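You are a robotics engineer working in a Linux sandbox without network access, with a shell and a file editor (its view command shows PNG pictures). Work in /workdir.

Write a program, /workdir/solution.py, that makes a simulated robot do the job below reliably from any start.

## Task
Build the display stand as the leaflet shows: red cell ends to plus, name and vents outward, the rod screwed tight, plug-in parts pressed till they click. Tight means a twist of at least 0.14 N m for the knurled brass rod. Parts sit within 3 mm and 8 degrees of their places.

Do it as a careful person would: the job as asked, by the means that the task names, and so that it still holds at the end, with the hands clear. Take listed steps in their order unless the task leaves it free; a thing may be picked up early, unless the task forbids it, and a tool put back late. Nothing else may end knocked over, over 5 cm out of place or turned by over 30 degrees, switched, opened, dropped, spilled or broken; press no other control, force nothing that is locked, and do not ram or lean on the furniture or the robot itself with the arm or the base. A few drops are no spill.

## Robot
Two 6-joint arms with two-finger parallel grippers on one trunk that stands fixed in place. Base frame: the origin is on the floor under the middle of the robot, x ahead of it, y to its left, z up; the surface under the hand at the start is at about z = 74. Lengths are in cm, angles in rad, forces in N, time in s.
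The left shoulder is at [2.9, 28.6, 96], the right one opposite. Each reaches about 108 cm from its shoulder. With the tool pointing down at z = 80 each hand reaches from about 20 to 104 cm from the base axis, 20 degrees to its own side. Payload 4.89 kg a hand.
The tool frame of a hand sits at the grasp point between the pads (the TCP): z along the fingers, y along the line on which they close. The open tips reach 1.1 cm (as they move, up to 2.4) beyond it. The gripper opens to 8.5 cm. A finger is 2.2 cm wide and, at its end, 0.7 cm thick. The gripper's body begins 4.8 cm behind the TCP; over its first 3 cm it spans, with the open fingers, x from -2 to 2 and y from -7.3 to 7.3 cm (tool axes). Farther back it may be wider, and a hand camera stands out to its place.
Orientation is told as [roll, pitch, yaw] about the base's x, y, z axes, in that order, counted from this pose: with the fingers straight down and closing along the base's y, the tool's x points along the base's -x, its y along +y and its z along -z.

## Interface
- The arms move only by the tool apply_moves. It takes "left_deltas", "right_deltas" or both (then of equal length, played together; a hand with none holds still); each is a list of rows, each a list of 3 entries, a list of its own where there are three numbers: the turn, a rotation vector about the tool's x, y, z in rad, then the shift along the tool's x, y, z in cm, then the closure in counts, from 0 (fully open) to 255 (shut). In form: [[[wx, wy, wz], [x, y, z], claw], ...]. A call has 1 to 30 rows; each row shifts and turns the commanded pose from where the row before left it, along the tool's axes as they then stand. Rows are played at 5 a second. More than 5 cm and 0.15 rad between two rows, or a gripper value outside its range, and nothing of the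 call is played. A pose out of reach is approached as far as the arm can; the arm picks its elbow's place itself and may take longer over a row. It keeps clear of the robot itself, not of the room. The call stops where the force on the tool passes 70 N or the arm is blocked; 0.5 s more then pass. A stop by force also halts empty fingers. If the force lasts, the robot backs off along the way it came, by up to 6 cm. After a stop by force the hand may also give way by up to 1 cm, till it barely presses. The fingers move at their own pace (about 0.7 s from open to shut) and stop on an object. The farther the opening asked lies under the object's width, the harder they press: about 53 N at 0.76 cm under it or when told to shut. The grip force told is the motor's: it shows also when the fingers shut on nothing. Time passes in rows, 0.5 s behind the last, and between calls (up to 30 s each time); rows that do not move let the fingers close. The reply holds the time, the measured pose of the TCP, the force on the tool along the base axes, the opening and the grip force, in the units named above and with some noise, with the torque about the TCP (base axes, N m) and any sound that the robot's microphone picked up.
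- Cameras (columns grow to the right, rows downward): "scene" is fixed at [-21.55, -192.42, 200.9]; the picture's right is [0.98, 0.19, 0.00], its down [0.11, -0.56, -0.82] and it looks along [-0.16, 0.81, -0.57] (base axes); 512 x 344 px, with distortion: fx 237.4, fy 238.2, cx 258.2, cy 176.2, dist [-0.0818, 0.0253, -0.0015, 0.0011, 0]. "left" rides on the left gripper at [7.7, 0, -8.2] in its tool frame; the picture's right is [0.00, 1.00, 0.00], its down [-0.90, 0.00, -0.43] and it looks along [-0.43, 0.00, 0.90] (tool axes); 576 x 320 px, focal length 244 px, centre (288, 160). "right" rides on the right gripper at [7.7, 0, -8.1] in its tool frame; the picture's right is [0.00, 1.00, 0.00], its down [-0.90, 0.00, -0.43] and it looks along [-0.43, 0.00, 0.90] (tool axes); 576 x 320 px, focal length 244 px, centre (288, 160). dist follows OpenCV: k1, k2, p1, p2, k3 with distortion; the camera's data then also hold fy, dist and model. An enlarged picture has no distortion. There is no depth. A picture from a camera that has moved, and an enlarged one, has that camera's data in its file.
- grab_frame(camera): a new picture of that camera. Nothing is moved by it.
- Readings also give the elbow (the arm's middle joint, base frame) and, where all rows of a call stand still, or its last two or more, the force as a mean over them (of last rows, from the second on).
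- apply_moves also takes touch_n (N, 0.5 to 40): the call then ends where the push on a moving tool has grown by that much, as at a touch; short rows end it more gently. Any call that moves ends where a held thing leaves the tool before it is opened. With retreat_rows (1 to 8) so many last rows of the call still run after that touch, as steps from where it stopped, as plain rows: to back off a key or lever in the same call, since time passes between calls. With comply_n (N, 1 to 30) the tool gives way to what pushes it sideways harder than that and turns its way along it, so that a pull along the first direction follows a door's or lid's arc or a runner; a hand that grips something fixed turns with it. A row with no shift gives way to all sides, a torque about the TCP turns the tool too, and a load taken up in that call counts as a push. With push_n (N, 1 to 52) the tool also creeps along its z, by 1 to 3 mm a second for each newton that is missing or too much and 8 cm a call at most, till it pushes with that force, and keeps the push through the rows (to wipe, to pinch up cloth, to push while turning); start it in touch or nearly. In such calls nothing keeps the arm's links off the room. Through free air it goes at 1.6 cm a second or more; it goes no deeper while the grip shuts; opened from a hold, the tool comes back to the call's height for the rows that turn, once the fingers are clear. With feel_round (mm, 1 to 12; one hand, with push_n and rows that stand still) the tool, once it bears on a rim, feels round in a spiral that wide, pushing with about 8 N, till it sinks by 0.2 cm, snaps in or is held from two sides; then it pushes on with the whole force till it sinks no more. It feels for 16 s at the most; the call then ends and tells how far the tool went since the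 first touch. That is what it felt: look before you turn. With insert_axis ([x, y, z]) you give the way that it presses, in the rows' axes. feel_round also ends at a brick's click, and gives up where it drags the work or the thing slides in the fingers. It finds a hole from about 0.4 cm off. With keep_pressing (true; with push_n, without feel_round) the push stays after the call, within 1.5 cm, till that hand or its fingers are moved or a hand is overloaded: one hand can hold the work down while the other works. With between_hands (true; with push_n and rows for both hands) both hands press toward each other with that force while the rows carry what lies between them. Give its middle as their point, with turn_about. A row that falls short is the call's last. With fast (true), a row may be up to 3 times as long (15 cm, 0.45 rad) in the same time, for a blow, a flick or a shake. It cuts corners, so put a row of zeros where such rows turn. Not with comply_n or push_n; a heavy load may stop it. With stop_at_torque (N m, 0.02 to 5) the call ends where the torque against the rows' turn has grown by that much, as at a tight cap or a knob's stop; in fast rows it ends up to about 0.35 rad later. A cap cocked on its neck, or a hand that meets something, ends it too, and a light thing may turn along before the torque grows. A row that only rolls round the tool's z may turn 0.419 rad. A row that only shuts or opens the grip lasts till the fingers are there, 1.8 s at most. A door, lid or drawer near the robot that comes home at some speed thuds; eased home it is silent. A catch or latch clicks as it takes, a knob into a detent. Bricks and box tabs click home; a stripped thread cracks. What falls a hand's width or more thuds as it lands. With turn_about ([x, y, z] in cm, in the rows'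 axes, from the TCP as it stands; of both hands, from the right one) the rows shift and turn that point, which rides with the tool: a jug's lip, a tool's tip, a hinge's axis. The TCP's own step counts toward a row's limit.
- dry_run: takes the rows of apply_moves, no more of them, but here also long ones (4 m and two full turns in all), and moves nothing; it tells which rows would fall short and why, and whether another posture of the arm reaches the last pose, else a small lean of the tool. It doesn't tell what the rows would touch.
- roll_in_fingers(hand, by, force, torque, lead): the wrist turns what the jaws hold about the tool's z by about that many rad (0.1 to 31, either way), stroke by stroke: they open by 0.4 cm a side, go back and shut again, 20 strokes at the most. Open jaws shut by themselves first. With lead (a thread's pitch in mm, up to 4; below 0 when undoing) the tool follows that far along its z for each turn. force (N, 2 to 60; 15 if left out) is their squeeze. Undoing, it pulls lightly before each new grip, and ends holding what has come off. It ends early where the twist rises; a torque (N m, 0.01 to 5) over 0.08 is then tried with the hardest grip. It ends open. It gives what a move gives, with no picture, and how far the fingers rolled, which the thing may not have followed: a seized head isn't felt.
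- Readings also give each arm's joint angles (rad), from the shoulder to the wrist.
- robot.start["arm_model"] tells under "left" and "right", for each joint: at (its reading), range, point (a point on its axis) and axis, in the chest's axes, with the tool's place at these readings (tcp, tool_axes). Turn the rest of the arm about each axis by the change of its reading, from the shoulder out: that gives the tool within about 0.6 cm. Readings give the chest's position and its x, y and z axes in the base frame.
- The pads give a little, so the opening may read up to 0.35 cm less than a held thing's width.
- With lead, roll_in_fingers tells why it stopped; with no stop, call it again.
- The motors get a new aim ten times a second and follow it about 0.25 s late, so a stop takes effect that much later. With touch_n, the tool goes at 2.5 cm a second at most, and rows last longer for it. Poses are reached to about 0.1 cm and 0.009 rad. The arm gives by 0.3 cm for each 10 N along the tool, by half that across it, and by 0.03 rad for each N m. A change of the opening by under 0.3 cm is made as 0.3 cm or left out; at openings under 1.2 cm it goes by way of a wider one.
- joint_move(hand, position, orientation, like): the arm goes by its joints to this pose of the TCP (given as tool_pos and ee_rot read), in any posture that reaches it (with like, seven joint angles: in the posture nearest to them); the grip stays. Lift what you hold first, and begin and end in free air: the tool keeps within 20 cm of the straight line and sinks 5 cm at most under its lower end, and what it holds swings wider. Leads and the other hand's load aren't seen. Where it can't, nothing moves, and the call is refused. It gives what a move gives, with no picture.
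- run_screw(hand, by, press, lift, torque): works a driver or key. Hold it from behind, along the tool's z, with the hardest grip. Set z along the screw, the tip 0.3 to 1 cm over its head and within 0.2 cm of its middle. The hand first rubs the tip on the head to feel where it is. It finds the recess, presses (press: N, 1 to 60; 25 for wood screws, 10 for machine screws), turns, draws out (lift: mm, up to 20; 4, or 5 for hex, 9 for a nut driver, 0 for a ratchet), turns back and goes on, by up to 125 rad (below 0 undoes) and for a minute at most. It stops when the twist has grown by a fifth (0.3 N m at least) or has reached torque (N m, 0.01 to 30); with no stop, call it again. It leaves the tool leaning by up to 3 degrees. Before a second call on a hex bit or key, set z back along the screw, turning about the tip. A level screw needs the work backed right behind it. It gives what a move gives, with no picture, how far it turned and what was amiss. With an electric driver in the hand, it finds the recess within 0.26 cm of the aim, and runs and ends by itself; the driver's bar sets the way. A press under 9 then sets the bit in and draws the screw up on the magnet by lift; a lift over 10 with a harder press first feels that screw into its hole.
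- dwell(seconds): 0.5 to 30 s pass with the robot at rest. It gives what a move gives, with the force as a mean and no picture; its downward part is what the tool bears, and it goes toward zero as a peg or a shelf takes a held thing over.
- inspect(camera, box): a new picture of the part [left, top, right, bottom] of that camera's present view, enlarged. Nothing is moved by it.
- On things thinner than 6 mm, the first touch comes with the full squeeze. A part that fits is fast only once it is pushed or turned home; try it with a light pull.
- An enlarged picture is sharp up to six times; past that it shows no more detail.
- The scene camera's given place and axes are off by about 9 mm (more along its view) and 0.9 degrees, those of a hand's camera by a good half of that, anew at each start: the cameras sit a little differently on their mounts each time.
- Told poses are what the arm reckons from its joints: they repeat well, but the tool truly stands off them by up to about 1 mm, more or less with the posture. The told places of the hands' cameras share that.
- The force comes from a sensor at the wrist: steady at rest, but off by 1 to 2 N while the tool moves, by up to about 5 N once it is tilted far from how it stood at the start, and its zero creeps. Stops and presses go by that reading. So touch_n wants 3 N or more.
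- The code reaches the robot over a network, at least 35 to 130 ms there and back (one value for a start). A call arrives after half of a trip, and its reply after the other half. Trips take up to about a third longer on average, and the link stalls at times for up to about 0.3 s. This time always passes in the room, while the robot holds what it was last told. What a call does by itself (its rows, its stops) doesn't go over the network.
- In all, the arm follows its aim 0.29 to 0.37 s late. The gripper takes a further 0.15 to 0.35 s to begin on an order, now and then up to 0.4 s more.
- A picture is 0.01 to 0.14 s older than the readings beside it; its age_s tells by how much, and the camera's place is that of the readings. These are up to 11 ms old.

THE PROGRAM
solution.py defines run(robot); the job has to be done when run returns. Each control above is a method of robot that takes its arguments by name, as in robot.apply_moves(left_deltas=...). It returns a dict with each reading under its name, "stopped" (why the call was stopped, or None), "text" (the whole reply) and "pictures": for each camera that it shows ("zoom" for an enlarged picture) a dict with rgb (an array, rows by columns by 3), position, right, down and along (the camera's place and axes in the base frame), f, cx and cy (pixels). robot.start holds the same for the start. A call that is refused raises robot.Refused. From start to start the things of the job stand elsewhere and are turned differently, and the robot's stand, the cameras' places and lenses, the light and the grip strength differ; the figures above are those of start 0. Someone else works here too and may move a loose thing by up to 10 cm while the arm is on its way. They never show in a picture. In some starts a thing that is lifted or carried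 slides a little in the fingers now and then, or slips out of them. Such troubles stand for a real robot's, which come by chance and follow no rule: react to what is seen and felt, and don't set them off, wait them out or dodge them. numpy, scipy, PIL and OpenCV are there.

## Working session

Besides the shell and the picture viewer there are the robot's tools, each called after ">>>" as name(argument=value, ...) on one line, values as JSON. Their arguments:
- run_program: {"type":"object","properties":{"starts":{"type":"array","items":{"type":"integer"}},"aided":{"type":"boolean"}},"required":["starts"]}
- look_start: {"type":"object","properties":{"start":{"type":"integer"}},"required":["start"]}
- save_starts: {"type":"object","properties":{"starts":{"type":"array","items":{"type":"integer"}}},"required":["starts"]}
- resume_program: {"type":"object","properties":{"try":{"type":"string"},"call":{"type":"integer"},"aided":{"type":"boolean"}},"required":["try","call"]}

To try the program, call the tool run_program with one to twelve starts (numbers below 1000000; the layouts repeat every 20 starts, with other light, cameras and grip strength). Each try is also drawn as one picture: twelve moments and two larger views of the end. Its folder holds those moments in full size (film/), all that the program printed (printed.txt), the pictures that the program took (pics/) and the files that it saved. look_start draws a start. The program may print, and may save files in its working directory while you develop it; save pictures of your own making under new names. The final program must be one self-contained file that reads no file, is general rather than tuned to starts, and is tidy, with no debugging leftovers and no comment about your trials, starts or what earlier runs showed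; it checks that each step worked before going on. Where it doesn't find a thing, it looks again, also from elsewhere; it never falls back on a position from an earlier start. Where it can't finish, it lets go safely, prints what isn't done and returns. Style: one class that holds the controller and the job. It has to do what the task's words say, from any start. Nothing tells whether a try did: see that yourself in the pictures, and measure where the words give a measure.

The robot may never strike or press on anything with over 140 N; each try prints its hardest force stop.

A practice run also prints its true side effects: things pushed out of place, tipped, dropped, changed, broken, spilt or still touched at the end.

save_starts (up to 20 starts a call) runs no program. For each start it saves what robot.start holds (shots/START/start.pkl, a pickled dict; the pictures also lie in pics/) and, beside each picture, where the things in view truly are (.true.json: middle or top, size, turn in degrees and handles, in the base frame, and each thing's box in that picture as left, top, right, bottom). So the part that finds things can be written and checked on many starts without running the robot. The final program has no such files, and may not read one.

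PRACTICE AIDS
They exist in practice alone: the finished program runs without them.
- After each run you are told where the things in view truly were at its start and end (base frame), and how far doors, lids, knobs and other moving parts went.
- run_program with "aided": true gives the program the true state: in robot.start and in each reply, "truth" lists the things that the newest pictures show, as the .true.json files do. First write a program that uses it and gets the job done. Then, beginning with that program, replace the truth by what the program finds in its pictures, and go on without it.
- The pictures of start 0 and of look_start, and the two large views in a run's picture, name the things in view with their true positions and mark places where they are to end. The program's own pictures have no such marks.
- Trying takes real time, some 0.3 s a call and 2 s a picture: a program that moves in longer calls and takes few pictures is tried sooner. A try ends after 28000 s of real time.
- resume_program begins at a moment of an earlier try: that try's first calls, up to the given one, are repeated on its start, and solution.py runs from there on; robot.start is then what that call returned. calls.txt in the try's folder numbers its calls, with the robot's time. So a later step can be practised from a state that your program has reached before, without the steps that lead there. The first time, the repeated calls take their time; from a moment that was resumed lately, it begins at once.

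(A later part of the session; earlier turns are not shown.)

```bash
cd /workdir/dev && cat geo.py models.py
```

```text
from functools import lru_cache
from itertools import product, takewhile
from types import SimpleNamespace as Record

import cv2
import numpy as np
from scipy.linalg import block_diag
from scipy.spatial import cKDTree
from scipy.spatial.transform import Rotation

X, Y, Z = np.eye(3)
COMPASS = np.array([(np.sqrt(1 - z * z) * np.cos(2.39996 * i), np.sqrt(1 - z * z) * np.sin(2.39996 * i), z)
                    for i, z in enumerate(np.linspace(-0.997, 0.997, 300))])

# How the materials look in a picture that is balanced on the board: some typical RGB values of each.
SWATCHES = {
    "board": [(62, 77, 104), (44, 55, 76)],
    "table": [(168, 140, 102), (135, 110, 80)],
    "wood": [(255, 222, 160), (250, 235, 178), (151, 127, 89)],
    "brown": [(94, 69, 50), (62, 47, 35), (80, 66, 55)],
    "black": [(51, 49, 45), (18, 19, 22)],
    "brass": [(151, 112, 46), (197, 155, 75), (215, 190, 110), (250, 245, 195), (93, 62, 20)],
    "grey": [(155, 152, 143), (78, 75, 70)],
    "steel": [(158, 150, 133), (118, 107, 90), (247, 244, 236)],
    "white": [(244, 233, 204), (164, 160, 150)],
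    "green": [(38, 95, 64), (73, 117, 89), (45, 89, 52), (22, 70, 44)],
    "red": [(195, 55, 45), (186, 36, 23), (197, 77, 68)],
    "orange": [(241, 129, 58), (255, 125, 40), (130, 65, 35)],
    "cloth": [(59, 88, 124), (62, 89, 107), (40, 61, 79)],
}
COLOURS = list(SWATCHES)


def frame(shift=(0, 0, 0), turn=(0, 0, 0)):
    """A 4 x 4 pose from a shift and a rotation vector or matrix."""
    pose = np.eye(4)
    turn = np.asarray(turn, float)
    pose[:3, :3] = turn if turn.ndim == 2 else cv2.Rodrigues(turn)[0]
    pose[:3, 3] = shift
    return pose


def inverse(pose):
    return frame(-pose[:3, :3].T @ pose[:3, 3], pose[:3, :3].T)


def carry(pose, points):
    return np.asarray(points) @ pose[:3, :3].T + pose[:3, 3]


def raised(pose, by):
    return frame(by * Z) @ pose


def backed(tool, by):
    return tool @ frame(-by * Z)


def unit(vectors):
    return vectors / np.maximum(np.linalg.norm(vectors, axis=-1, keepdims=True), 1e-12)


def rotvec(matrix):
    return Rotation.from_matrix(matrix[:3, :3]).as_rotvec()


def angle(axis, start, end):
    """The turn about an axis that takes one direction towards another."""
    return np.arctan2(axis @ np.cross(start, end), start @ end - (start @ axis) * (end @ axis))


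def turned(axis, by):
    return cv2.Rodrigues(np.asarray(axis, float) * by)[0]


def bearing(azimuth, slant):
    return np.array([np.sin(slant) * np.cos(azimuth), np.sin(slant) * np.sin(azimuth), np.cos(slant)])


def prism(outline, low, high, colour, pose=np.eye(4), taper=1.0):
    """A convex solid: an anticlockwise outline drawn from z = low to high, its top scaled by taper."""
    outline = np.asarray(outline, float)
    count, middle = len(outline), outline.mean(0)
    foot = np.c_[outline, np.full(count, low)]
    top = np.c_[middle + (outline - middle) * taper, np.full(count, high + 1e-4)]
    sides = unit(np.cross(np.roll(foot, -1, 0) - foot, top - foot))
    normals = np.r_[sides, [-Z, Z]] @ pose[:3, :3].T
    corners = carry(pose, np.r_[foot, top])
    offsets = (normals * corners[np.r_[:count, 0, count]]).sum(1)
    edges = [(count + i, count + (i + 1) % count, i, count + 1) for i in range(count)]
    if high > low:
        edges += [(i, (i + 1) % count, i, count) for i in range(count)]
        edges += [(i, count + i, i, (i - 1) % count) for i in range(count)]
    return Record(corners=corners, normals=normals, offsets=offsets, edges=edges, colour=colour, flat=high == low)


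def box(xs, ys, zs, colour, pose=np.eye(4)):
    (x0, x1), (y0, y1) = sorted(xs), sorted(ys)
    return prism([(x0, y0), (x1, y0), (x1, y1), (x0, y1)], *sorted(zs), colour, pose)


def drum(radius, low, high, colour, pose=np.eye(4), taper=1.0, sides=32):
    angles = np.arange(sides) * 2 * np.pi / sides
    return prism(1.003 * radius * np.c_[np.cos(angles), np.sin(angles)], low, high, colour, pose, taper)


def gap(solid, points):
    """How far the points lie outside a solid (never overstated); negative within."""
    return (points @ solid.normals.T - solid.offsets).max(1)


def skin(solid, spacing):
    """Samples of a solid's faces: rows of place, normal and area."""
    count = len(solid.corners) // 2
    foot, top = solid.corners[:count], solid.corners[count:]
    rows = []
    for i in range(0 if solid.flat else count):
        j = (i + 1) % count
        sizes = np.linalg.norm([foot[j] - foot[i], top[i] - foot[i]], axis=1)
        u, v = [grid.reshape(-1, 1) for grid in np.meshgrid(*[spread(size, spacing) for size in sizes])]
        points = (1 - v) * (foot[i] + u * (foot[j] - foot[i])) + v * (top[i] + u * (top[j] - top[i]))
        rows.append(np.c_[points, np.tile(np.r_[solid.normals[i], sizes.prod() / len(points)], (len(points), 1))])
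    for cap, normal in [(top, solid.normals[-1]), (foot, solid.normals[-2])][:1 if solid.flat else 2]:
        axes = unit(np.array([cap[1] - cap[0], np.cross(normal, cap[1] - cap[0])]))
        flat = (cap - cap[0]) @ axes.T
        low, sizes = flat.min(0), np.ptp(flat, axis=0)
        grid = np.stack(np.meshgrid(*[spread(size, min(spacing, size / 3)) for size in sizes]), -1).reshape(-1, 2)
        points = cap[0] + (low + grid * sizes) @ axes
        points = points[gap(solid, points) < 1e-3]
        rows.append(np.c_[points, np.tile(np.r_[normal, sizes.prod() / len(grid)], (len(points), 1))])
    return np.concatenate(rows)


def rims(solid, spacing):
    """Samples of a solid's edges: rows of place, tangent, the normals on both sides, and whether it is sharp."""
    rows = []
    for a, b, *faces in solid.edges:
        a, b = solid.corners[a], solid.corners[b]
        one, other = solid.normals[[-1, -1] if solid.flat else faces]
        points = a + spread(np.linalg.norm(b - a), spacing)[:, None] * (b - a)
        rows.append(np.c_[points, np.tile(np.r_[unit(b - a), one, other, solid.flat or one @ other < 0.9], (len(points), 1))])
    return np.concatenate(rows)


def spread(length, spacing):
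    count = max(1, round(length / spacing))
    return (np.arange(count) + 0.5) / count


def shape(solids, spacing):
    """A body made of solids, with samples of the faces and edges that lie open."""
    faces, edges, colours = [], [], []
    for solid in solids:
        face, edge = skin(solid, 2 * spacing), rims(solid, spacing)
        for other in solids:
            if other is not solid:
                face = face if solid.flat else face[gap(other, face[:, :3]) > 0.004]
                if other.colour == solid.colour and not other.flat:
                    edge = edge[gap(other, edge[:, :3]) > 0.004]
        faces.append(face)
        edges.append(edge)
        colours += [COLOURS.index(solid.colour)] * len(face)
    faces, edges = np.concatenate(faces), np.concatenate(edges)
    corners = np.concatenate([solid.corners for solid in solids])
    middle = (corners.min(0) + corners.max(0)) / 2
    odds = np.minimum(1, faces[:, 6] / faces[:, 6].sum() * 500)
    some = np.flatnonzero(np.diff(np.floor(np.cumsum(np.r_[0, odds]))))
    places, outward = faces[some, :3], faces[some, 3:6]
    shown = [np.maximum(0, outward @ way) * ~hidden(solids, places, middle + 40 * way) for way in COMPASS]
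    return Record(solids=solids, corners=corners, middle=middle, radius=np.linalg.norm(corners - middle, axis=1).max(),
                  skin=places, outward=outward, shown=shown * (faces[:, 6] / odds)[some], colours=np.array(colours)[some],
                  points=edges[:, :3], tangents=edges[:, 3:6], normals=(edges[:, 6:9], edges[:, 9:12]),
                  sharp=edges[:, 12] > 0, cloud=thinned(np.r_[corners, edges[:, :3], faces[:, :3]], 0.3))


def thinned(points, spacing):
    """The first point in each cell of a grid."""
    return points[np.unique(np.floor(points / spacing), axis=0, return_index=True)[1]]


def hidden(solids, points, eye, grow=-0.01):
    """Which points the solids hide from the eye."""
    result = np.zeros(len(points), bool)
    rays = eye - points
    for solid in solids:
        if solid.flat:
            continue
        middle = solid.corners.mean(0)
        reach = np.linalg.norm(solid.corners - middle, axis=1).max() + 2 * abs(grow)
        near = np.flatnonzero(np.linalg.norm(np.cross(unit(rays), middle - points), axis=1) < reach)
        room = solid.offsets + grow - points[near] @ solid.normals.T
        rate = rays[near] @ solid.normals.T
        rate[np.abs(rate) < 1e-9] = 1e-9
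        enter = np.where(rate < 0, room / rate, 0).max(1, initial=0)
        leave = np.where(rate > 0, room / rate, 1).min(1, initial=1)
        result[near[enter < leave]] = True
    return result


def project(view, points):
    local = carry(inverse(view.pose), points)
    return view.centre + view.focal * local[:, :2] / np.maximum(local[:, 2:], 0.1)


def outline(body, pose, view, screens=()):
    """The samples of a body's edges that the view shows: their places and tangents in the body's frame."""
    eye = carry(inverse(pose), view.pose[:3, 3])
    rays = unit(eye - body.points)
    one, other = [(rays * normals).sum(1) > 0 for normals in body.normals]
    pixels = project(view, carry(pose, body.points))
    height, width = view.image.shape[:2]
    keep = np.where(body.sharp, one | other, one ^ other)
    keep &= (pixels > 4).all(1) & (pixels < [width - 5, height - 5]).all(1)
    keep &= np.abs((rays * body.tangents).sum(1)) < 0.97
    index = np.flatnonzero(keep)
    index = index[~hidden(body.solids, body.points[index], eye)]
    for solids, place in screens:
        local = inverse(place)
        index = index[~hidden(solids, carry(local @ pose, body.points[index]), carry(local, view.pose[:3, 3]), 0.06)]
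    return index


def seek_edges(view, points, tangents, reach):
    """For each edge sample: the nearest clear edge in the picture along its normal, the normal and a weight."""
    pixels = project(view, points)
    along = unit(project(view, points + 0.01 * tangents) - pixels)
    normals = along[:, ::-1] * [1, -1]
    steps = np.arange(-reach - 2, reach + 3)
    strip = 0
    for side in (-2, 0, 2):
        grid = ((pixels + side * along - 0.5)[:, None] + steps[:, None] * normals[:, None]).astype(np.float32)
        strip = strip + cv2.remap(view.image, grid[..., 0], grid[..., 1], cv2.INTER_LINEAR, borderMode=cv2.BORDER_REPLICATE)
    slope = np.linalg.norm(strip[:, 2:] - strip[:, :-2], axis=2) / 6
    left, middle, right = slope[:, :-2], slope[:, 1:-1], slope[:, 2:]
    merit = ((middle >= left) & (middle > right)) * np.sqrt(middle) * np.exp(-0.7 * (steps[2:-2] / reach) ** 2)
    row, best = np.arange(len(points)), merit.argmax(1)
    left, middle, right = left[row, best], middle[row, best], right[row, best]
    shift = best - reach + np.clip(0.5 * (left - right) / np.minimum(left - 2 * middle + right, -1e-6), -0.5, 0.5)
    weights = (merit[row, best] > 0) * np.clip((middle - view.grain) / (4 * view.grain), 0, 1)
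    return pixels + shift[:, None] * normals, normals, weights


def tone(rgb):
    """Brightness, redness and blueness of colours, on a scale where exposure and colour cast are offsets."""
    return np.log(np.asarray(rgb, np.float32) + 6) @ np.float32([[1 / 3, 1, 0], [1 / 3, -1, -1], [1 / 3, 0, 1]])


def colour_odds():
    """For each material and each cell of tone space: from -1, surely not that material, to 1, surely not the ground."""
    cells = np.moveaxis(np.indices(TONE_CELLS), 0, -1).reshape(-1, 3) * TONE_STEP + TONE_LOW
    density = []
    for name, swatches in SWATCHES.items():
        tones = tone(swatches)
        widths = np.array([0.2, 0.025, 0.03]) + np.abs(tones * [0, 0.08, 0.08]) + np.clip(4 - tones[:, :1], 0, 2) * 0.04
        density.append(np.mean([np.exp(-0.5 * (((cells - middle) / width) ** 2).sum(1)) / width.prod()
                                for middle, width in zip(tones, widths)], 0) + 0.05)
    density = np.array(density)
    ground = 0.4 * density[:2].sum(0) + 0.02 * density[2:].sum(0)
    return np.float32((density - ground) / (density + ground))


TONE_LOW, TONE_STEP, TONE_CELLS = np.array([2.0, -1.4, -1.6]), np.array([0.1, 0.03, 0.03]), (42, 115, 85)


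def silhouette(view, solids, pose):
    """The pixels that solids cover."""
    mask = np.zeros(view.image.shape[:2], np.uint8)
    for solid in solids:
        local = carry(inverse(view.pose) @ pose, solid.corners)
        if local[:, 2].min() > 0.2:
            pixels = view.centre + view.focal * local[:, :2] / local[:, 2:]
            cv2.fillConvexPoly(mask, cv2.convexHull(np.int32(pixels)), 1)
    return mask


def brightness(view, points):
    pixels = np.clip(project(view, points).astype(int), 0, np.subtract(view.image.shape[1::-1], 1))
    return np.median(tone(view.image[pixels[:, 1], pixels[:, 0]])[:, 0])


def evidence(body, poses, view):
    """For each pose: how much of the body's projected area has its colours in the view, and how much is in view."""
    local = np.float32(inverse(view.pose) @ poses)
    eyes = -np.einsum("nij,ni->nj", local[:, :3, :3], local[:, :3, 3]) - body.middle
    shown = body.shown[(eyes @ COMPASS.T).argmax(1)]
    points = np.float32(body.skin) @ local[:, :3, :3].transpose(0, 2, 1) + local[:, None, :3, 3]
    pixels = points[..., :2] * (view.focal / np.maximum(points[..., 2:], 0.1)) + view.centre
    column, row = [np.clip(pixels[..., i] + 1, 0, view.tones.shape[1 - i] - 1).astype(int) for i in (0, 1)]
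    cells = view.tones[row, column]
    shown = shown * (cells >= 0) * np.clip(0.3 + 1.5 * poses[:, 2, :3] @ body.outward.T, 0.3, 1)
    return (shown * ODDS[body.colours, cells]).sum(1), shown.sum(1)


ODDS = colour_odds()




# The kit, in cm. The stand's frame lies under the middle of its floor, with the front at -x and the cells at +y.
# A part's frame lies under its middle as it stands when seated; a cell's lies in its middle, red end to -y.
BOARD = ((-13.5, 18.5), (-40.0, 40.0))
BOARD_THICK = 0.9
TABLE = 74.0
OPEN = 8.53
HANDS = ("left", "right")
LEAST_BEND = 0.3
NEAREST = 40.0
APPROACH = 4.5
LIFT = 4.0
HOVER = 3.5
GIVE = 0.03
TWIST = 0.22
# Headings and pitches of a hand from which to take pictures, the plainest first.
ATTITUDES = sorted(product((0, -0.8, 0.8, -1.6, 1.6, -2.4, 2.4), (0, -0.3, 0.35, -0.6, 0.7)), key=lambda pair: abs(pair[0]) + abs(pair[1]))
# Calibration views: the hand's heading and pitch, and the camera's bearing and slant from the stand.
GAUGING = [(0, 0.3, np.pi, 0.1), (0, 0, np.pi - 1, 0.6), (-1.3, -0.1, np.pi - 1.3, 0.5), (0, -0.35, np.pi, 0.75),
           (1.3, 0, np.pi + 1.3, 0.45), (0, 0, np.pi + 1, 0.6)]
# The bearings and slants from which a loose part is looked at.
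SIDES = [(np.pi - 1, 0.45), (np.pi + 1, 0.45), (np.pi - 2.2, 0.6), (np.pi + 2.2, 0.6), (np.pi, 0.7), (np.pi, 0.1), (0, 0.4)]
LENS_PLAY = np.array([0.5, 0.5, 0.5, 0.015, 0.015, 0.015, 0.01])
DOWN = np.diag([-1.0, 1.0, -1.0])
PARKED = {"left": frame((42, 48, 108), DOWN), "right": frame((42, -48, 108), DOWN)}
UNDER = frame(turn=np.pi * X)
ALONG = frame(turn=np.pi / 2 * X)
LEAFLET = prism([(21, -0.9), (41, -0.9), (33.5, 26)], -23, 23, "white", ALONG)
LABEL = box((-13.5, -11), (26, 39), (0, 0), "wood")
RACK = {"name panel": (5, 25.5), "vent panel": (10, 25.5), "left panel": (15, 31), "right panel": (15, 19.5)}
KINDS = {"weight": "weight", "front cell": "cell", "back cell": "cell", "dimmer": "dimmer", "relay": "relay",
         "name panel": "long panel", "vent panel": "long panel", "left panel": "end panel", "right panel": "end panel",
         "lid": "lid", "flange": "flange", "rod": "rod", "knob": "knob", "head": "head"}
# The colours by which each kind is spotted, with the size of such a patch; the least mistakable kinds come first.
SIGNS = {"lid": ("brown", 3.0), "relay": ("orange", 0.8), "cell": ("green", 0.8), "head": ("red", 1.0),
         "dimmer": ("green", 0.5), "flange": ("brass", 1.8), "rod": ("brass", 0.7),
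         "weight": ("grey", 2.2), "knob": ("white", 1.4), "long panel": ("wood", 3.0), "end panel": ("wood", 3.0)}
# The directions that may point up when a part lies loose.
RESTS = {"lid": [Z], "relay": [Z, Y], "cell": [Z], "head": [Z, X], "flange": [Z], "rod": [(1, 0, -0.1), Z], "weight": [Z],
         "dimmer": [(1, 0, -0.33), (-1, 0, -0.33), (0, -1, -0.22), (0, 1, -0.7), Z], "knob": [Z, X],
         "long panel": [Z, X], "end panel": [Z, X]}
SPINS = [frame(turn=step * np.pi / 12 * Z) for step in range(24)]
SYMMETRIES = {"weight": SPINS + [frame((0, 0, 1.61), np.pi * X) @ spin for spin in SPINS], "dimmer": SPINS[:1],
              "cell": [frame(turn=step * np.pi / 24 * Y) for step in range(48)], "relay": SPINS[::12], "long panel": SPINS[:1],
              "end panel": SPINS[::12], "lid": SPINS[:1], "flange": SPINS, "rod": SPINS, "knob": SPINS, "head": SPINS}
# Ways to hold a part: the line on which the fingers close, the width there, a point between the pads, how far the
# tips may reach past it (the best first), and the most that the hand may lean if it is to seat the part so.
HOLDS = {
    "weight": [(X, 3.98, (0, 0, 0.8), (0.3, 0.1, -0.1), 0.7)],
    "cell": [(X, 1.42, (0, 0, 0), (0.5, 0.35, 0.2), 0.3)],
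    "dimmer": [(X, 1.92, (0, 1.3, 1.3), (0.6, 0.3), 0.3),
               *[(axis, 0.88, (0, 1.3, z), (0.2, 0.0), -1) for axis in (X, Y) for z in (3.1, 3.4)]],
    "relay": [(X, 1.5, (0, 0, 0.8), (0.45, 0.2, 0.0), 0.45), (Y, 1.9, (0, 0, 0.8), (0.45, 0.2, 0.0, -0.15, -0.3), 0.45)],
    "long panel": [(X, 0.6, (0, y, 3.4), (1.0, 0.6), 0.45) for y in (-2.9, 2.9)],
    "end panel": [(X, 0.6, (0, 0, 3.5), (0.6, 0.3), 0.45)],
    "lid": [(axis, 4.74, (0, 0, 1.2), (0.45, 0.25, 0.05, -0.1), 0.45) for axis in (X, Y)],
    "flange": [(X, 3.4, (0, 0, 0.5), (0.33, 0.15, 0.0), 0.3)],
    "rod": [(X, 1.02, (0, 0, 7.4), (2.0, 1.5), 0.01), *[(X, 1.02, (0, 0, z), (0.2, 0.0), -1) for z in (3.5, 4.5)]],
    "knob": [(X, 2.3, (0, 0, 0.8), (0.5, 0.3, 0.1, -0.15), 0.3)],
    "head": [(X, 2.4, (0, 0, 0.85), (0.55, 0.3, 0.1, -0.15), 0.45)],
}
# Where each part belongs: what carries it, its pose there, and how far above that it first meets something.
SEATS = {
    "weight": ("stand", frame((0, 0, 1)), 8.05),
    "front cell": ("stand", frame((-1.9, 5.5, 2.1)), 1.1),
    "back cell": ("stand", frame((1.9, 5.5, 2.1)), 1.1),
    "dimmer": ("stand", frame((0, -6, 1.4)), 0.7),
    "relay": ("dimmer", frame((0, -1.5, 0.4)), 0.55),
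    "name panel": ("stand", frame((-4.8, 0, 1)), 4.4),
    "vent panel": ("stand", frame((4.8, 0, 1)), 4.4),
    "left panel": ("stand", frame((0, 9.6, 1), np.pi / 2 * Z), 4.4),
    "right panel": ("stand", frame((0, -9.6, 1), np.pi / 2 * Z), 4.4),
    "lid": ("stand", frame((0, 0, 5.4)), 3.65),
    "flange": ("stand", frame((0, 0, 7.2)), 1.85),
    "rod": ("stand", frame((0, 0, 8.3)), 0.75),
    "knob": ("dimmer", frame((0, 1.3, 4.6)), 0.8),
    "head": ("rod", frame((0, 0, 9.0)), 0.75),
}
PLUG_INS = ("cell", "dimmer", "relay", "knob", "head")
LOOKALIKES = {"relay": Rotation.create_group("O").as_matrix(), "lid": [np.pi * Z], "knob": [np.pi * X], "flange": [np.pi * X]}


@lru_cache(None)
def stand_shape():
    solids = [box((-5.7, 5.7), (-10.5, 10.5), (0, 1), "brown"), box((-5.7, -5.2), (-2, 2), (1, 1), "wood"),
              box((-0.6, 0.6), (2.7, 3.9), (1, 1), "red"), box((-1.5, 1.5), (-8.6, -3.4), (1, 1.4), "black"),
              box((-0.6, 0.6), (-4.97, -4.42), (1.4, 2.05), "brass"), drum(0.39, 1, 8.75, "brass"),
              drum(0.35, 8.75, 9.03, "brass", taper=0.75)]
    post = [((4.4, 5.7), (9.2, 10.5)), ((5.145, 5.7), (8.7, 9.2)), ((3.9, 4.455), (8.7, 9.2)),
            ((3.9, 4.4), (9.945, 10.5)), ((3.9, 4.4), (9.2, 9.255))]
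    for side in (-1, 1):
        solids += [box(side * np.array(xs), end * np.array(ys), (1, 5.4), "brown") for xs, ys in post for end in (-1, 1)]
        holder = frame((1.9 * side, 5.5, 0))
        solids.append(box((-1.1, 1.1), (-2.9, 2.9), (1, 1.4), "black", holder))
        for end in (-1, 1):
            solids.append(box((-0.49, 0.49), (2.57 * end, 2.87 * end), (1.4, 2.5), "black", holder))
            solids += [box((0.78 * clip, 1.05 * clip), (1.6 * end, 2.2 * end), (1.4, 2.15), "black", holder) for clip in (-1, 1)]
    return shape(solids, 0.25)


def fixture_points():
    """The cradle's pegs, the rack's feet, the board's rim and the room that the leaflet takes behind it."""
    solids = [box((x - 0.3, x + 0.3), (y - 0.3, y + 0.3), (0, 0.6), "wood") for x in (-3.95, -6.05, -8.45, -10.55) for y in (22.1, 25.9)]
    solids += [box((x + 0.36 * side, x + 0.96 * side), (y + 2.2 * end, y + 3.4 * end), (0, 0.95), "wood")
               for x, y in RACK.values() for side in (-1, 1) for end in (-1, 1)]
    rim = rims(box(*BOARD, (0, 0), "board"), 0.4)
    return np.concatenate([skin(solid, 0.3)[:, :3] for solid in solids] + [skin(LEAFLET, 1.5)[:, :3], rim[:, :3]])


@lru_cache(None)
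def part_shapes():
    def hole(radius, height, y=0.0):
        return drum(radius, height, height, "black", frame((0, y, 0)))

    def bore(radius):
        return drum(radius, 0, 0, "black", UNDER)

    def panel(length):
        return shape([box((-0.3, 0.3), (-length / 2, length / 2), (0, 4.4), "wood")], 0.2)

    boss = [(2.37, -1.8), (2.37, 1.8), (1.8, 2.37), (-1.8, 2.37), (-2.37, 1.8), (-2.37, -1.8), (-1.8, -2.37), (1.8, -2.37)]
    shaft = frame((0, 1.3, 0))
    return {
        "weight": shape([drum(1.99, 0, 1.5, "grey"), drum(1.99, 1.5, 1.61, "grey", taper=0.955), hole(0.45, 1.61), bore(0.45)], 0.15),
        "cell": shape([drum(0.705, -2.42, 1.04, "green", ALONG), drum(0.71, 1.04, 2.38, "red", ALONG)], 0.12),
        "dimmer": shape([box((-1.98, 1.98), (-2.8, 2.8), (0, 0.165), "green"), box((-0.96, 0.96), (0.41, 2.19), (0.165, 2.05), "steel"),
                         drum(0.62, 2.05, 2.3, "brass", shaft), drum(0.44, 2.3, 4.58, "steel", shaft),
                         drum(0.29, 4.58, 5.37, "steel", shaft), box((-0.76, 0.76), (-2.5, -0.5), (0.165, 0.4), "black"),
                         box((-0.19, 0.19), (-2.0, -1.0), (0.4, 0.92), "brass"),
                         box((-0.62, 0.62), (-1.63, -0.97), (0, 0), "black", UNDER)], 0.12),
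        "relay": shape([box((-0.75, 0.75), (-0.95, 0.95), (0, 1.59), "orange"),
                        box((-0.23, 0.23), (-0.53, 0.53), (0, 0), "orange", UNDER)], 0.08),
        "long panel": panel(18.2),
        "end panel": panel(8.7),
        "lid": shape([box((-5.7, 5.7), (-10.5, 10.5), (0, 0.6), "wood"), prism(boss, 0.6, 1.8, "brown"),
                      hole(0.46, 1.8), hole(0.53, 0.6, -4.7)], 0.25),
        "flange": shape([drum(1.7, 0, 0.92, "brass"), hole(0.45, 1.12), bore(0.45)], 0.12),
        "rod": shape([drum(1.28, 0, 1.55, "brass"), drum(0.51, 1.55, 9.0, "brass"), drum(0.29, 9.0, 9.73, "brass"), bore(0.42)], 0.15),
        "knob": shape([drum(1.15, 0, 1.6, "white"), bore(0.34)], 0.1),
        "head": shape([drum(1.2, 0, 1.67, "black"), drum(0.9, 1.67, 1.8, "red")], 0.1),
    }


def finger_reach(width):
    """How far the finger tips stand beyond the TCP at an opening."""
    return np.sqrt(5.715 ** 2 - (width / 2 - 0.6) ** 2) - 3.265


@lru_cache(None)
def gripper(width):
    """The hand's solids in the tool frame: the pads first, then their backs, the links, the body and the camera."""
    half, tip = width / 2, finger_reach(width)
    profile = frame(turn=np.c_[Y, Z, X])
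    link = np.array([(half + 0.1, tip - 3.75), (0.3, -8.2), (6.4 + 0.1 * half, -8.2), (6.4 + 0.15 * half, -6.3),
                     (half + 3.2, tip - 4.9), (half + 1.5, tip - 3.75)], np.float32)
    solids = [box((-1.1, 1.1), (side * half, side * (half + 0.67)), (tip - 3.75, tip), "black") for side in (-1, 1)]
    solids += [box((-0.8, 0.8), (side * half, side * (half + 1.35)), (tip - 3.75, tip - 0.6), "black") for side in (-1, 1)]
    solids += [prism(cv2.convexHull(link * np.float32([side, 1]))[:, 0], -2.0, 2.0, "black", profile) for side in (-1, 1)]
    return solids + [box((-2, 2), (-3, 3), (-10, -4.7), "black"), drum(4.2, -22, -9.6, "black", sides=10),
                     box((-5.9, -3), (-2, 2), (-12.6, -8.1), "black"), box((6.4, 10.3), (-2.2, 2.2), (-12.2, -8.1), "black"),
                     box((3, 7), (-1, 1), (-13, -10.3), "black")]


@lru_cache(None)
def grasps(kind):
    """Every pose of the tool in a part's frame from which it can be held, the plainest first."""
    found = []
    for axis, width, point, bites, most in HOLDS[kind]:
        for (rank, bite), lean, side in product(enumerate(bites), np.radians(np.arange(-70, 71, 5)), (1, -1)):
            along = turned(axis, lean) @ -Z
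            if side > 0 or not any(np.allclose(turn, SPINS[12]) for turn in SYMMETRIES[kind]):
                place = point + (bite - finger_reach(width)) * along
                found.append(Record(pose=frame(place, np.c_[np.cross(side * axis, along), side * axis, along]), width=width,
                                    seats=abs(lean) <= most, cost=0.12 * rank + 0.5 * abs(lean)))
    return sorted(found, key=lambda grasp: grasp.cost)
```

```bash
cd /workdir/dev && cat job.py
```

```text
    # ---- Going about

    def go(self, goal):
        """Take the working hand to a goal by a clear route. True if it got there."""
        poses = self.route(self.hand, goal)
        return bool(poses) and self.play(self.hand, poses)

    def park(self):
        if np.linalg.norm(self.aim[self.hand] - PARKED[self.hand]) > 1 and not (self.go(PARKED[self.hand]) or self.go(PARKED[self.hand])):
            raise RuntimeError(f"the {self.hand} hand finds no way aside")

    def use(self, hand):
        """Make a hand the working one. Each arm reckons places a little differently, so all poses go over to its reckoning."""
        if hand != self.hand:
            self.park()
            self.hand, stand = hand, self.stands.get(hand, self.stand)
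            for part in self.parts.values():
                part.pose = None if part.pose is None else stand @ inverse(self.stand) @ part.pose
            self.stand = stand

    def jaws(self, opening):
        self.claw[self.hand] = int(np.clip(round(255 * (1 - opening / OPEN)), 0, 255))
        self.play(self.hand, [self.aim[self.hand]])

    def creep(self, goal, stride, force):
        """Move in a straight line till the goal or a touch. Gives the distance that is left."""
        start = self.aim[self.hand]
        shift, turn = goal[:3, 3] - start[:3, 3], rotvec(inverse(start) @ goal)
        count = int(max(np.linalg.norm(shift) / stride, np.linalg.norm(turn) / 0.05)) + 1
        poses = [frame(start[:3, 3] + share * shift, start[:3, :3] @ turned(turn, share)) for share in np.arange(1, count + 1) / count]
        self.play(self.hand, poses + [goal], touch_n=force)
        return (goal - self.tool(self.hand))[:3, 3] @ unit(shift)

    # ---- Looking about

    def look_from(self, points, eyes, attitudes=ATTITUDES):
        """Bring the camera to the first of the eyes from which it can see the points. True if there is one."""
        for eye in eyes:
            tool = self.vantage(self.hand, points, eye, attitudes)
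            if tool is not None and self.go(tool):
                return True
        return False

    def overview(self, spot, pitch=0.0):
        """A wide view from high over a spot, or from as near to that as the arm gets: a list of one view or none."""
        eyes = [spot * [1, 1, 0] - back * unit(spot * [1, 1, 0]) + (TABLE + 46) * Z for back in range(0, 30, 3)]
        attitudes = [(0, pitch)]
        ahead = turned(Y, pitch) @ DOWN @ self.mount[self.hand][:3, 2]
        return next(([self.panorama(self.hand)] for eye in eyes if self.look_from(eye + 30 * ahead[None], [eye], attitudes)), [])

    def survey(self):
        """Find the stand, calibrate both cameras on it, and find all else."""
        views, found = [], None
        for hand, side in zip(HANDS, (1, -1)):
            self.use(hand)
            own = []
            for spot in [(58, 20 * side, 0), (75, 0, 0), (50, -15 * side, 0), (70, 45 * side, 0)]:
                own += self.overview(np.array(spot, float), 0.44)
                found = self.spot_stand(own) if found is None else self.stand
                if found is not None:
                    break
            else:
                raise RuntimeError("the stand's floor is nowhere to be seen")
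            self.stand, self.fixtures = found, np.r_[fixture_points(), self.shapes["stand"].cloud]
            own += self.overview(carry(self.stand, (-9, 27 * side, 0)))
            self.cloth = self.spot_cloth(views + own)
            self.stand = self.stands[hand] = self.gauge(own)
            views += own
        for name, place in RACK.items():
            self.parts[name].pose = self.stand @ frame([*place, 0])
        self.explain(views)
        for kind in SIGNS:
            for part in self.parts.values():
                if part.kind == kind and part.pose is None:
                    spots = self.spot(kind, views)
                    if spots and spots[0].rating > 0.3:
                        part.pose = spots[0].pose
                        self.explain(views)

    def gauge(self, wide):
        """Calibrate the working hand's camera on the stand. Gives the stand's pose."""
        body, close = self.shapes["stand"], []
        corners = carry(self.stand, body.corners)
        for yaw, pitch, azimuth, slant in GAUGING:
            for less in (0, 0.1, 0.2, 0.3, 0.45):
                eye = self.stand[:3, 3] + 2 * Z + 27 * bearing(azimuth, slant + less)
                if self.look_from(corners, [eye], [(yaw, pitch - less)]):
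                    close.append(self.close_up(self.hand, corners))
                    break
        for _ in range(4):
            self.lens[self.hand][:] = 0
            for view in close + wide:
                self.correct(view, self.lens[self.hand])
            pose, share = self.calibrate(self.hand, close, self.stand)
            if share > 0.7:
                for view in wide:
                    self.correct(view, self.lens[self.hand])
                return self.fit(body, pose, close + wide, [0.5, 0.5, 0.5, 1e-4, 1e-4, 0.02], (0.3, 0.2, 0.12, 0.08, 0.05, 0.05),
                                lens=self.lens[self.hand])[0]
        raise RuntimeError(f"the {self.hand} camera does not make out the stand")

    def explain(self, views, but=None):
        """Take all that is known out of the views."""
        for view in views:
            self.blank(view, self.shapes["stand"].solids + [LEAFLET, LABEL], self.stand)
            for part in self.parts.values():
                if part.pose is not None and part is not but:
                    self.blank(view, part.body.solids, part.pose)

    def study(self, part, pose):
        """Look closely from two sides or more at a place where a part may be. Gives its pose there with a rating."""
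        middle, radius = carry(pose, part.body.middle), part.body.radius
        points = middle + (0.8 * radius + 0.7) * np.array([X, -X, Y, -Y, Z * min(1, 2 / radius)])
        views, found = [], Record(pose=pose, rating=0.0)
        for azimuth, slant in SIDES:
            eyes = [middle + (24 + radius / 2) * bearing(np.pi + (azimuth - np.pi) * (1 - less), slant + less / 2) for less in (0, 0.2, 0.4)]
            eyes = [eye for eye in eyes if not any(hidden(solids, carry(inverse(place), middle[None]), carry(inverse(place), eye), 0.5)[0]
                                                   for solids, place in self.standing(part))]
            if self.look_from(points, eyes):
                views.append(self.close_up(self.hand, points))
                if len(views) % 2 == 0:
                    found = self.identify(part.kind, views, middle)
                    if found.rating > 0.75 or found.rating < 0.35 or len(views) == 4:
                        break
        return found

    def standing(self, but=None):
        """The solids of the stand and of the parts in it, with their poses."""
        seated = [(part.body.solids, part.pose) for part in self.parts.values() if part.seated and part is not but]
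        return [(self.shapes["stand"].solids, self.stand)] + seated

    def find(self, part):
        """Measure a loose part's pose; if it isn't where it was, look around for it."""
        best = Record(rating=0.0) if part.pose is None else self.study(part, part.pose)
        last = self.stand[:3, 3] if part.pose is None else part.pose[:3, 3]
        for spot in [last, last - 12 * X, *carry(self.stand, [(-9, 27, 0), (-9, -27, 0), (-25, 0, 0)])]:
            if best.rating > 0.65:
                break
            self.use(self.nearer_hand(spot))
            views = self.overview(spot + 8 * X)
            self.explain(views, part)
            places = []
            for guess in self.spot(part.kind, views):
                middle = carry(guess.pose, part.body.middle)
                if best.rating <= 0.65 and guess.rating > 0.3 and len(places) < 2 and all(np.linalg.norm(middle - other) > 3 for other in places):
                    places.append(middle)
                    best = max(best, self.study(part, guess.pose), key=lambda found: found.rating)
        if best.rating < 0.5:
            raise RuntimeError(f"the {part.name} is nowhere to be seen")
        part.pose = best.pose

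    def nearer_hand(self, spot):
        aside = (spot - self.stand[:3, 3])[1] * (1 if self.hand == "left" else -1)
        return self.hand if aside > -6 else HANDS[self.hand == "left"]

    def glance(self, part):
        """Check from where the hand is that a part still lies there, and refine its pose. True if it does."""
        view = self.close_up(self.hand, carry(part.pose, part.body.corners), 12)
        pose, share = self.fit(part.body, part.pose, [view], [0.1, 0.1, 0.03, 0.002, 0.002, 0.02], (0.2, 0.12, 0.08, 0.05), self.standing(part))
        if share + 0.4 * self.match(part.body, pose, [view]) < 0.5:
            return False
        part.pose = pose
        return True

    # ---- Handling

    def weigh_up(self):
        """Measure how the held part sits between the fingers. False if it isn't there."""
        held, tool = self.held, self.tool(self.hand)
        if abs(self.width(self.hand) - held.width + 0.1) > 0.4:
            return False
        body, pose, axes = held.part.body, tool @ held.grip, tool[:3, :3]
        view = self.close_up(self.hand, carry(pose, body.corners), 25)
        fits = [self.fit(body, pose, [view], [0.04, 0.05, 0.04, 0.01, 0.003, 0.01], (0.2, 0.12, 0.08, 0.05, 0.04), axes=axes)]
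        held.grip = inverse(view.tool) @ fits[0][0]
        return True

    def pick(self, part, step):
        """Take a part as planned and lift it. True if the hand holds it."""
        hand, planned = self.hand, inverse(part.pose) @ step.take
        cloud = self.obstacles(part)
        spare = next((spare for spare in (2.0, 1.4) if self.room(step.take, step.grasp.width + spare, cloud) > 0), 0.8)
        self.jaws(step.grasp.width + spare)
        if not self.go(backed(step.take, APPROACH)) or not self.glance(part):
            return False
        take = part.pose @ planned
        there = self.creep(backed(take, 0.8), 0.45, 8) < 0.3 and self.creep(take, 0.15, 5) < 0.2 and self.glance(part)
        if there:
            grip = inverse(self.tool(hand)) @ part.pose
            self.jaws(step.grasp.width - 1)
            there = abs(self.width(hand) - step.grasp.width + 0.1) < 0.4
        if not there:
            self.jaws(step.grasp.width + spare)
            self.move(hand, backed(take, APPROACH))
            return False
        self.held = Record(part=part, grip=frame(-Y * (grip @ planned)[1, 3]) @ grip, width=step.grasp.width)
        self.move(hand, raised(self.aim[hand], LIFT + 1.5 * (part.name in RACK)), 1.5)
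        return self.weigh_up()

    def release(self, up=APPROACH):
        held, hand = self.held, self.hand
        held.part.pose, self.held = self.tool(hand) @ held.grip, None
        self.jaws(held.width + 0.8)
        self.move(hand, backed(self.aim[hand], up), 1.2)

    def set_down(self, goal):
        tool = goal @ inverse(self.held.grip)
        if not self.go(raised(tool, LIFT)) or not self.weigh_up():
            return False
        tool = goal @ inverse(self.held.grip)
        if self.creep(raised(tool, 0.5), 0.45, 6) < 0.3:
            self.creep(raised(tool, -0.3), 0.08, 3)
        self.release()
        return True

    def host_pose(self, part):
        """The pose of what is to carry a part, measured from where the hand is."""
        name = SEATS[part.name][0]
        host = self.parts.get(name)
        body, pose = (host.body, host.pose) if host else (self.shapes["stand"], self.stand)
        screens = self.standing(host)[host is None:] + [(part.body.solids, self.tool(self.hand) @ self.held.grip)]
        view = self.close_up(self.hand, carry(pose, body.corners))
        play = [0.1, 0.1, 0.05, 0.01, 0.01, 0.02] if host else [0.15, 0.15, 0.03, 1e-4, 1e-4, 0.01]
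        found, share = self.fit(body, pose, [view], play, (0.35, 0.2, 0.12, 0.08, 0.05, 0.04), screens)
        if share > 0.5 and not host:
            self.shift_stand(found)
        return found if share > 0.5 else pose

    def shift_stand(self, pose):
        shift = pose @ inverse(self.stand)
        for part in self.parts.values():
            if part.seated:
                part.pose = shift @ part.pose
        self.stands = {hand: shift @ stand for hand, stand in self.stands.items()}
        self.stand = pose

    def holding(self):
        return abs(self.width(self.hand) - self.held.width + 0.1) < 0.4

    def settle(self, tool):
        """Come down to a pose, if need be several times, till the held part stands truly over its place."""
        corners = carry(self.held.grip, self.held.part.body.corners)
        self.move(self.hand, tool, 1.0)
        for _ in range(4):
            if np.abs(carry(self.tool(self.hand), corners) - carry(tool, corners))[:, :2].max() > 0.045:
                self.play(self.hand, [raised(tool, 0.4), raised(tool, 0.2), tool, tool])

    def push(self, force, rows=8, **options):
        """Push straight down with a force. True if something clicked."""
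        hand = self.hand
        self.play(hand, [self.aim[hand]] * rows, push_n=force, insert_axis=(-Z @ self.aim[hand][:3, :3]).tolist(), **options)
        self.aim[hand] = raised(self.tool(hand), -GIVE * max(0, self.reply[hand + "_force"][2]))
        return "snap" in self.reply["text"]

    def ease(self):
        self.move(self.hand, self.tool(self.hand))

    def height_over(self, tool):
        return (self.tool(self.hand) - tool)[2, 3]

    def slide_home(self, tool):
        stalls = 0
        while self.height_over(tool) > 0.25 and stalls < 4 and self.holding():
            before = self.height_over(tool)
            self.push(6 + 2 * stalls, int(min(30, 6 + 7 * before)), comply_n=1)
            if before - self.height_over(tool) < 0.1:
                stalls += 1
                if stalls == 2:
                    self.push(10, feel_round=2)

    def plug_in(self, tool):
        if self.push(4, comply_n=1) or any(self.push(force) for force in (20, 35, 50)):
            return True
        self.ease()
        return self.height_over(tool) > 0.2 and self.push(50, feel_round=2.5)

    def screw(self):
        hand = self.hand
        self.push(4, 12, comply_n=1)
        self.ease()
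        for _ in range(4):
            self.reply = self.robot.roll_in_fingers(hand=hand, by=20, force=30, torque=TWIST, lead=1.25)
            self.aim[hand] = self.tool(hand)
            if self.reply["stopped"]:
                break

    def insert(self, part, goal):
        hand, (name, seat, entry) = self.hand, SEATS[part.name]
        host = self.parts[name].pose if name in self.parts else self.stand
        relative = inverse(host) @ goal
        if not self.go(raised(goal @ inverse(self.held.grip), entry + HOVER)) or not self.weigh_up():
            return False
        tool = self.host_pose(part) @ relative @ inverse(self.held.grip)
        self.settle(raised(tool, entry + 0.35))
        if part.kind in PLUG_INS:
            self.plug_in(tool)
        elif part.kind == "rod":
            self.screw()
        else:
            self.slide_home(tool)
        self.ease()
        print(part.name, (self.tool(hand) - tool)[:3, 3].round(2), end="; ")
        self.release()
        part.pose = self.seat(part) @ inverse(seat) @ relative
        self.glance(part)
        part.seated = True
        return True

    def install(self, part):
        for _ in range(5):
            self.use(self.hand if part.pose is None else self.nearer_hand(part.pose[:3, 3]))
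            self.find(part)
            step = self.plan(part)
            if step and step.hand != self.hand:
                self.use(step.hand)
                self.find(part)
                step = self.plan(part)
            if not step:
                raise RuntimeError(f"no grip suits the {part.name} as it lies")
            self.use(step.hand)
            goal = step.give @ inverse(step.take) @ part.pose
            if self.pick(part, step):
                done = self.insert(part, goal) if step.seating else self.set_down(goal)
                if done and step.seating:
                    return
            if self.held:
                if self.weigh_up():
                    raise RuntimeError(f"stuck with the {part.name}")
                self.held = None
        raise RuntimeError(f"the {part.name} does not go in")

    def work(self):
        try:
            if not self.stands:
                self.survey()
            for part in self.parts.values():
                if not part.seated:
                    self.install(part)
            self.park()
        except RuntimeError as trouble:
            print("Stopped:", trouble)


def run(robot):
    StandBuilder(robot).work()
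```

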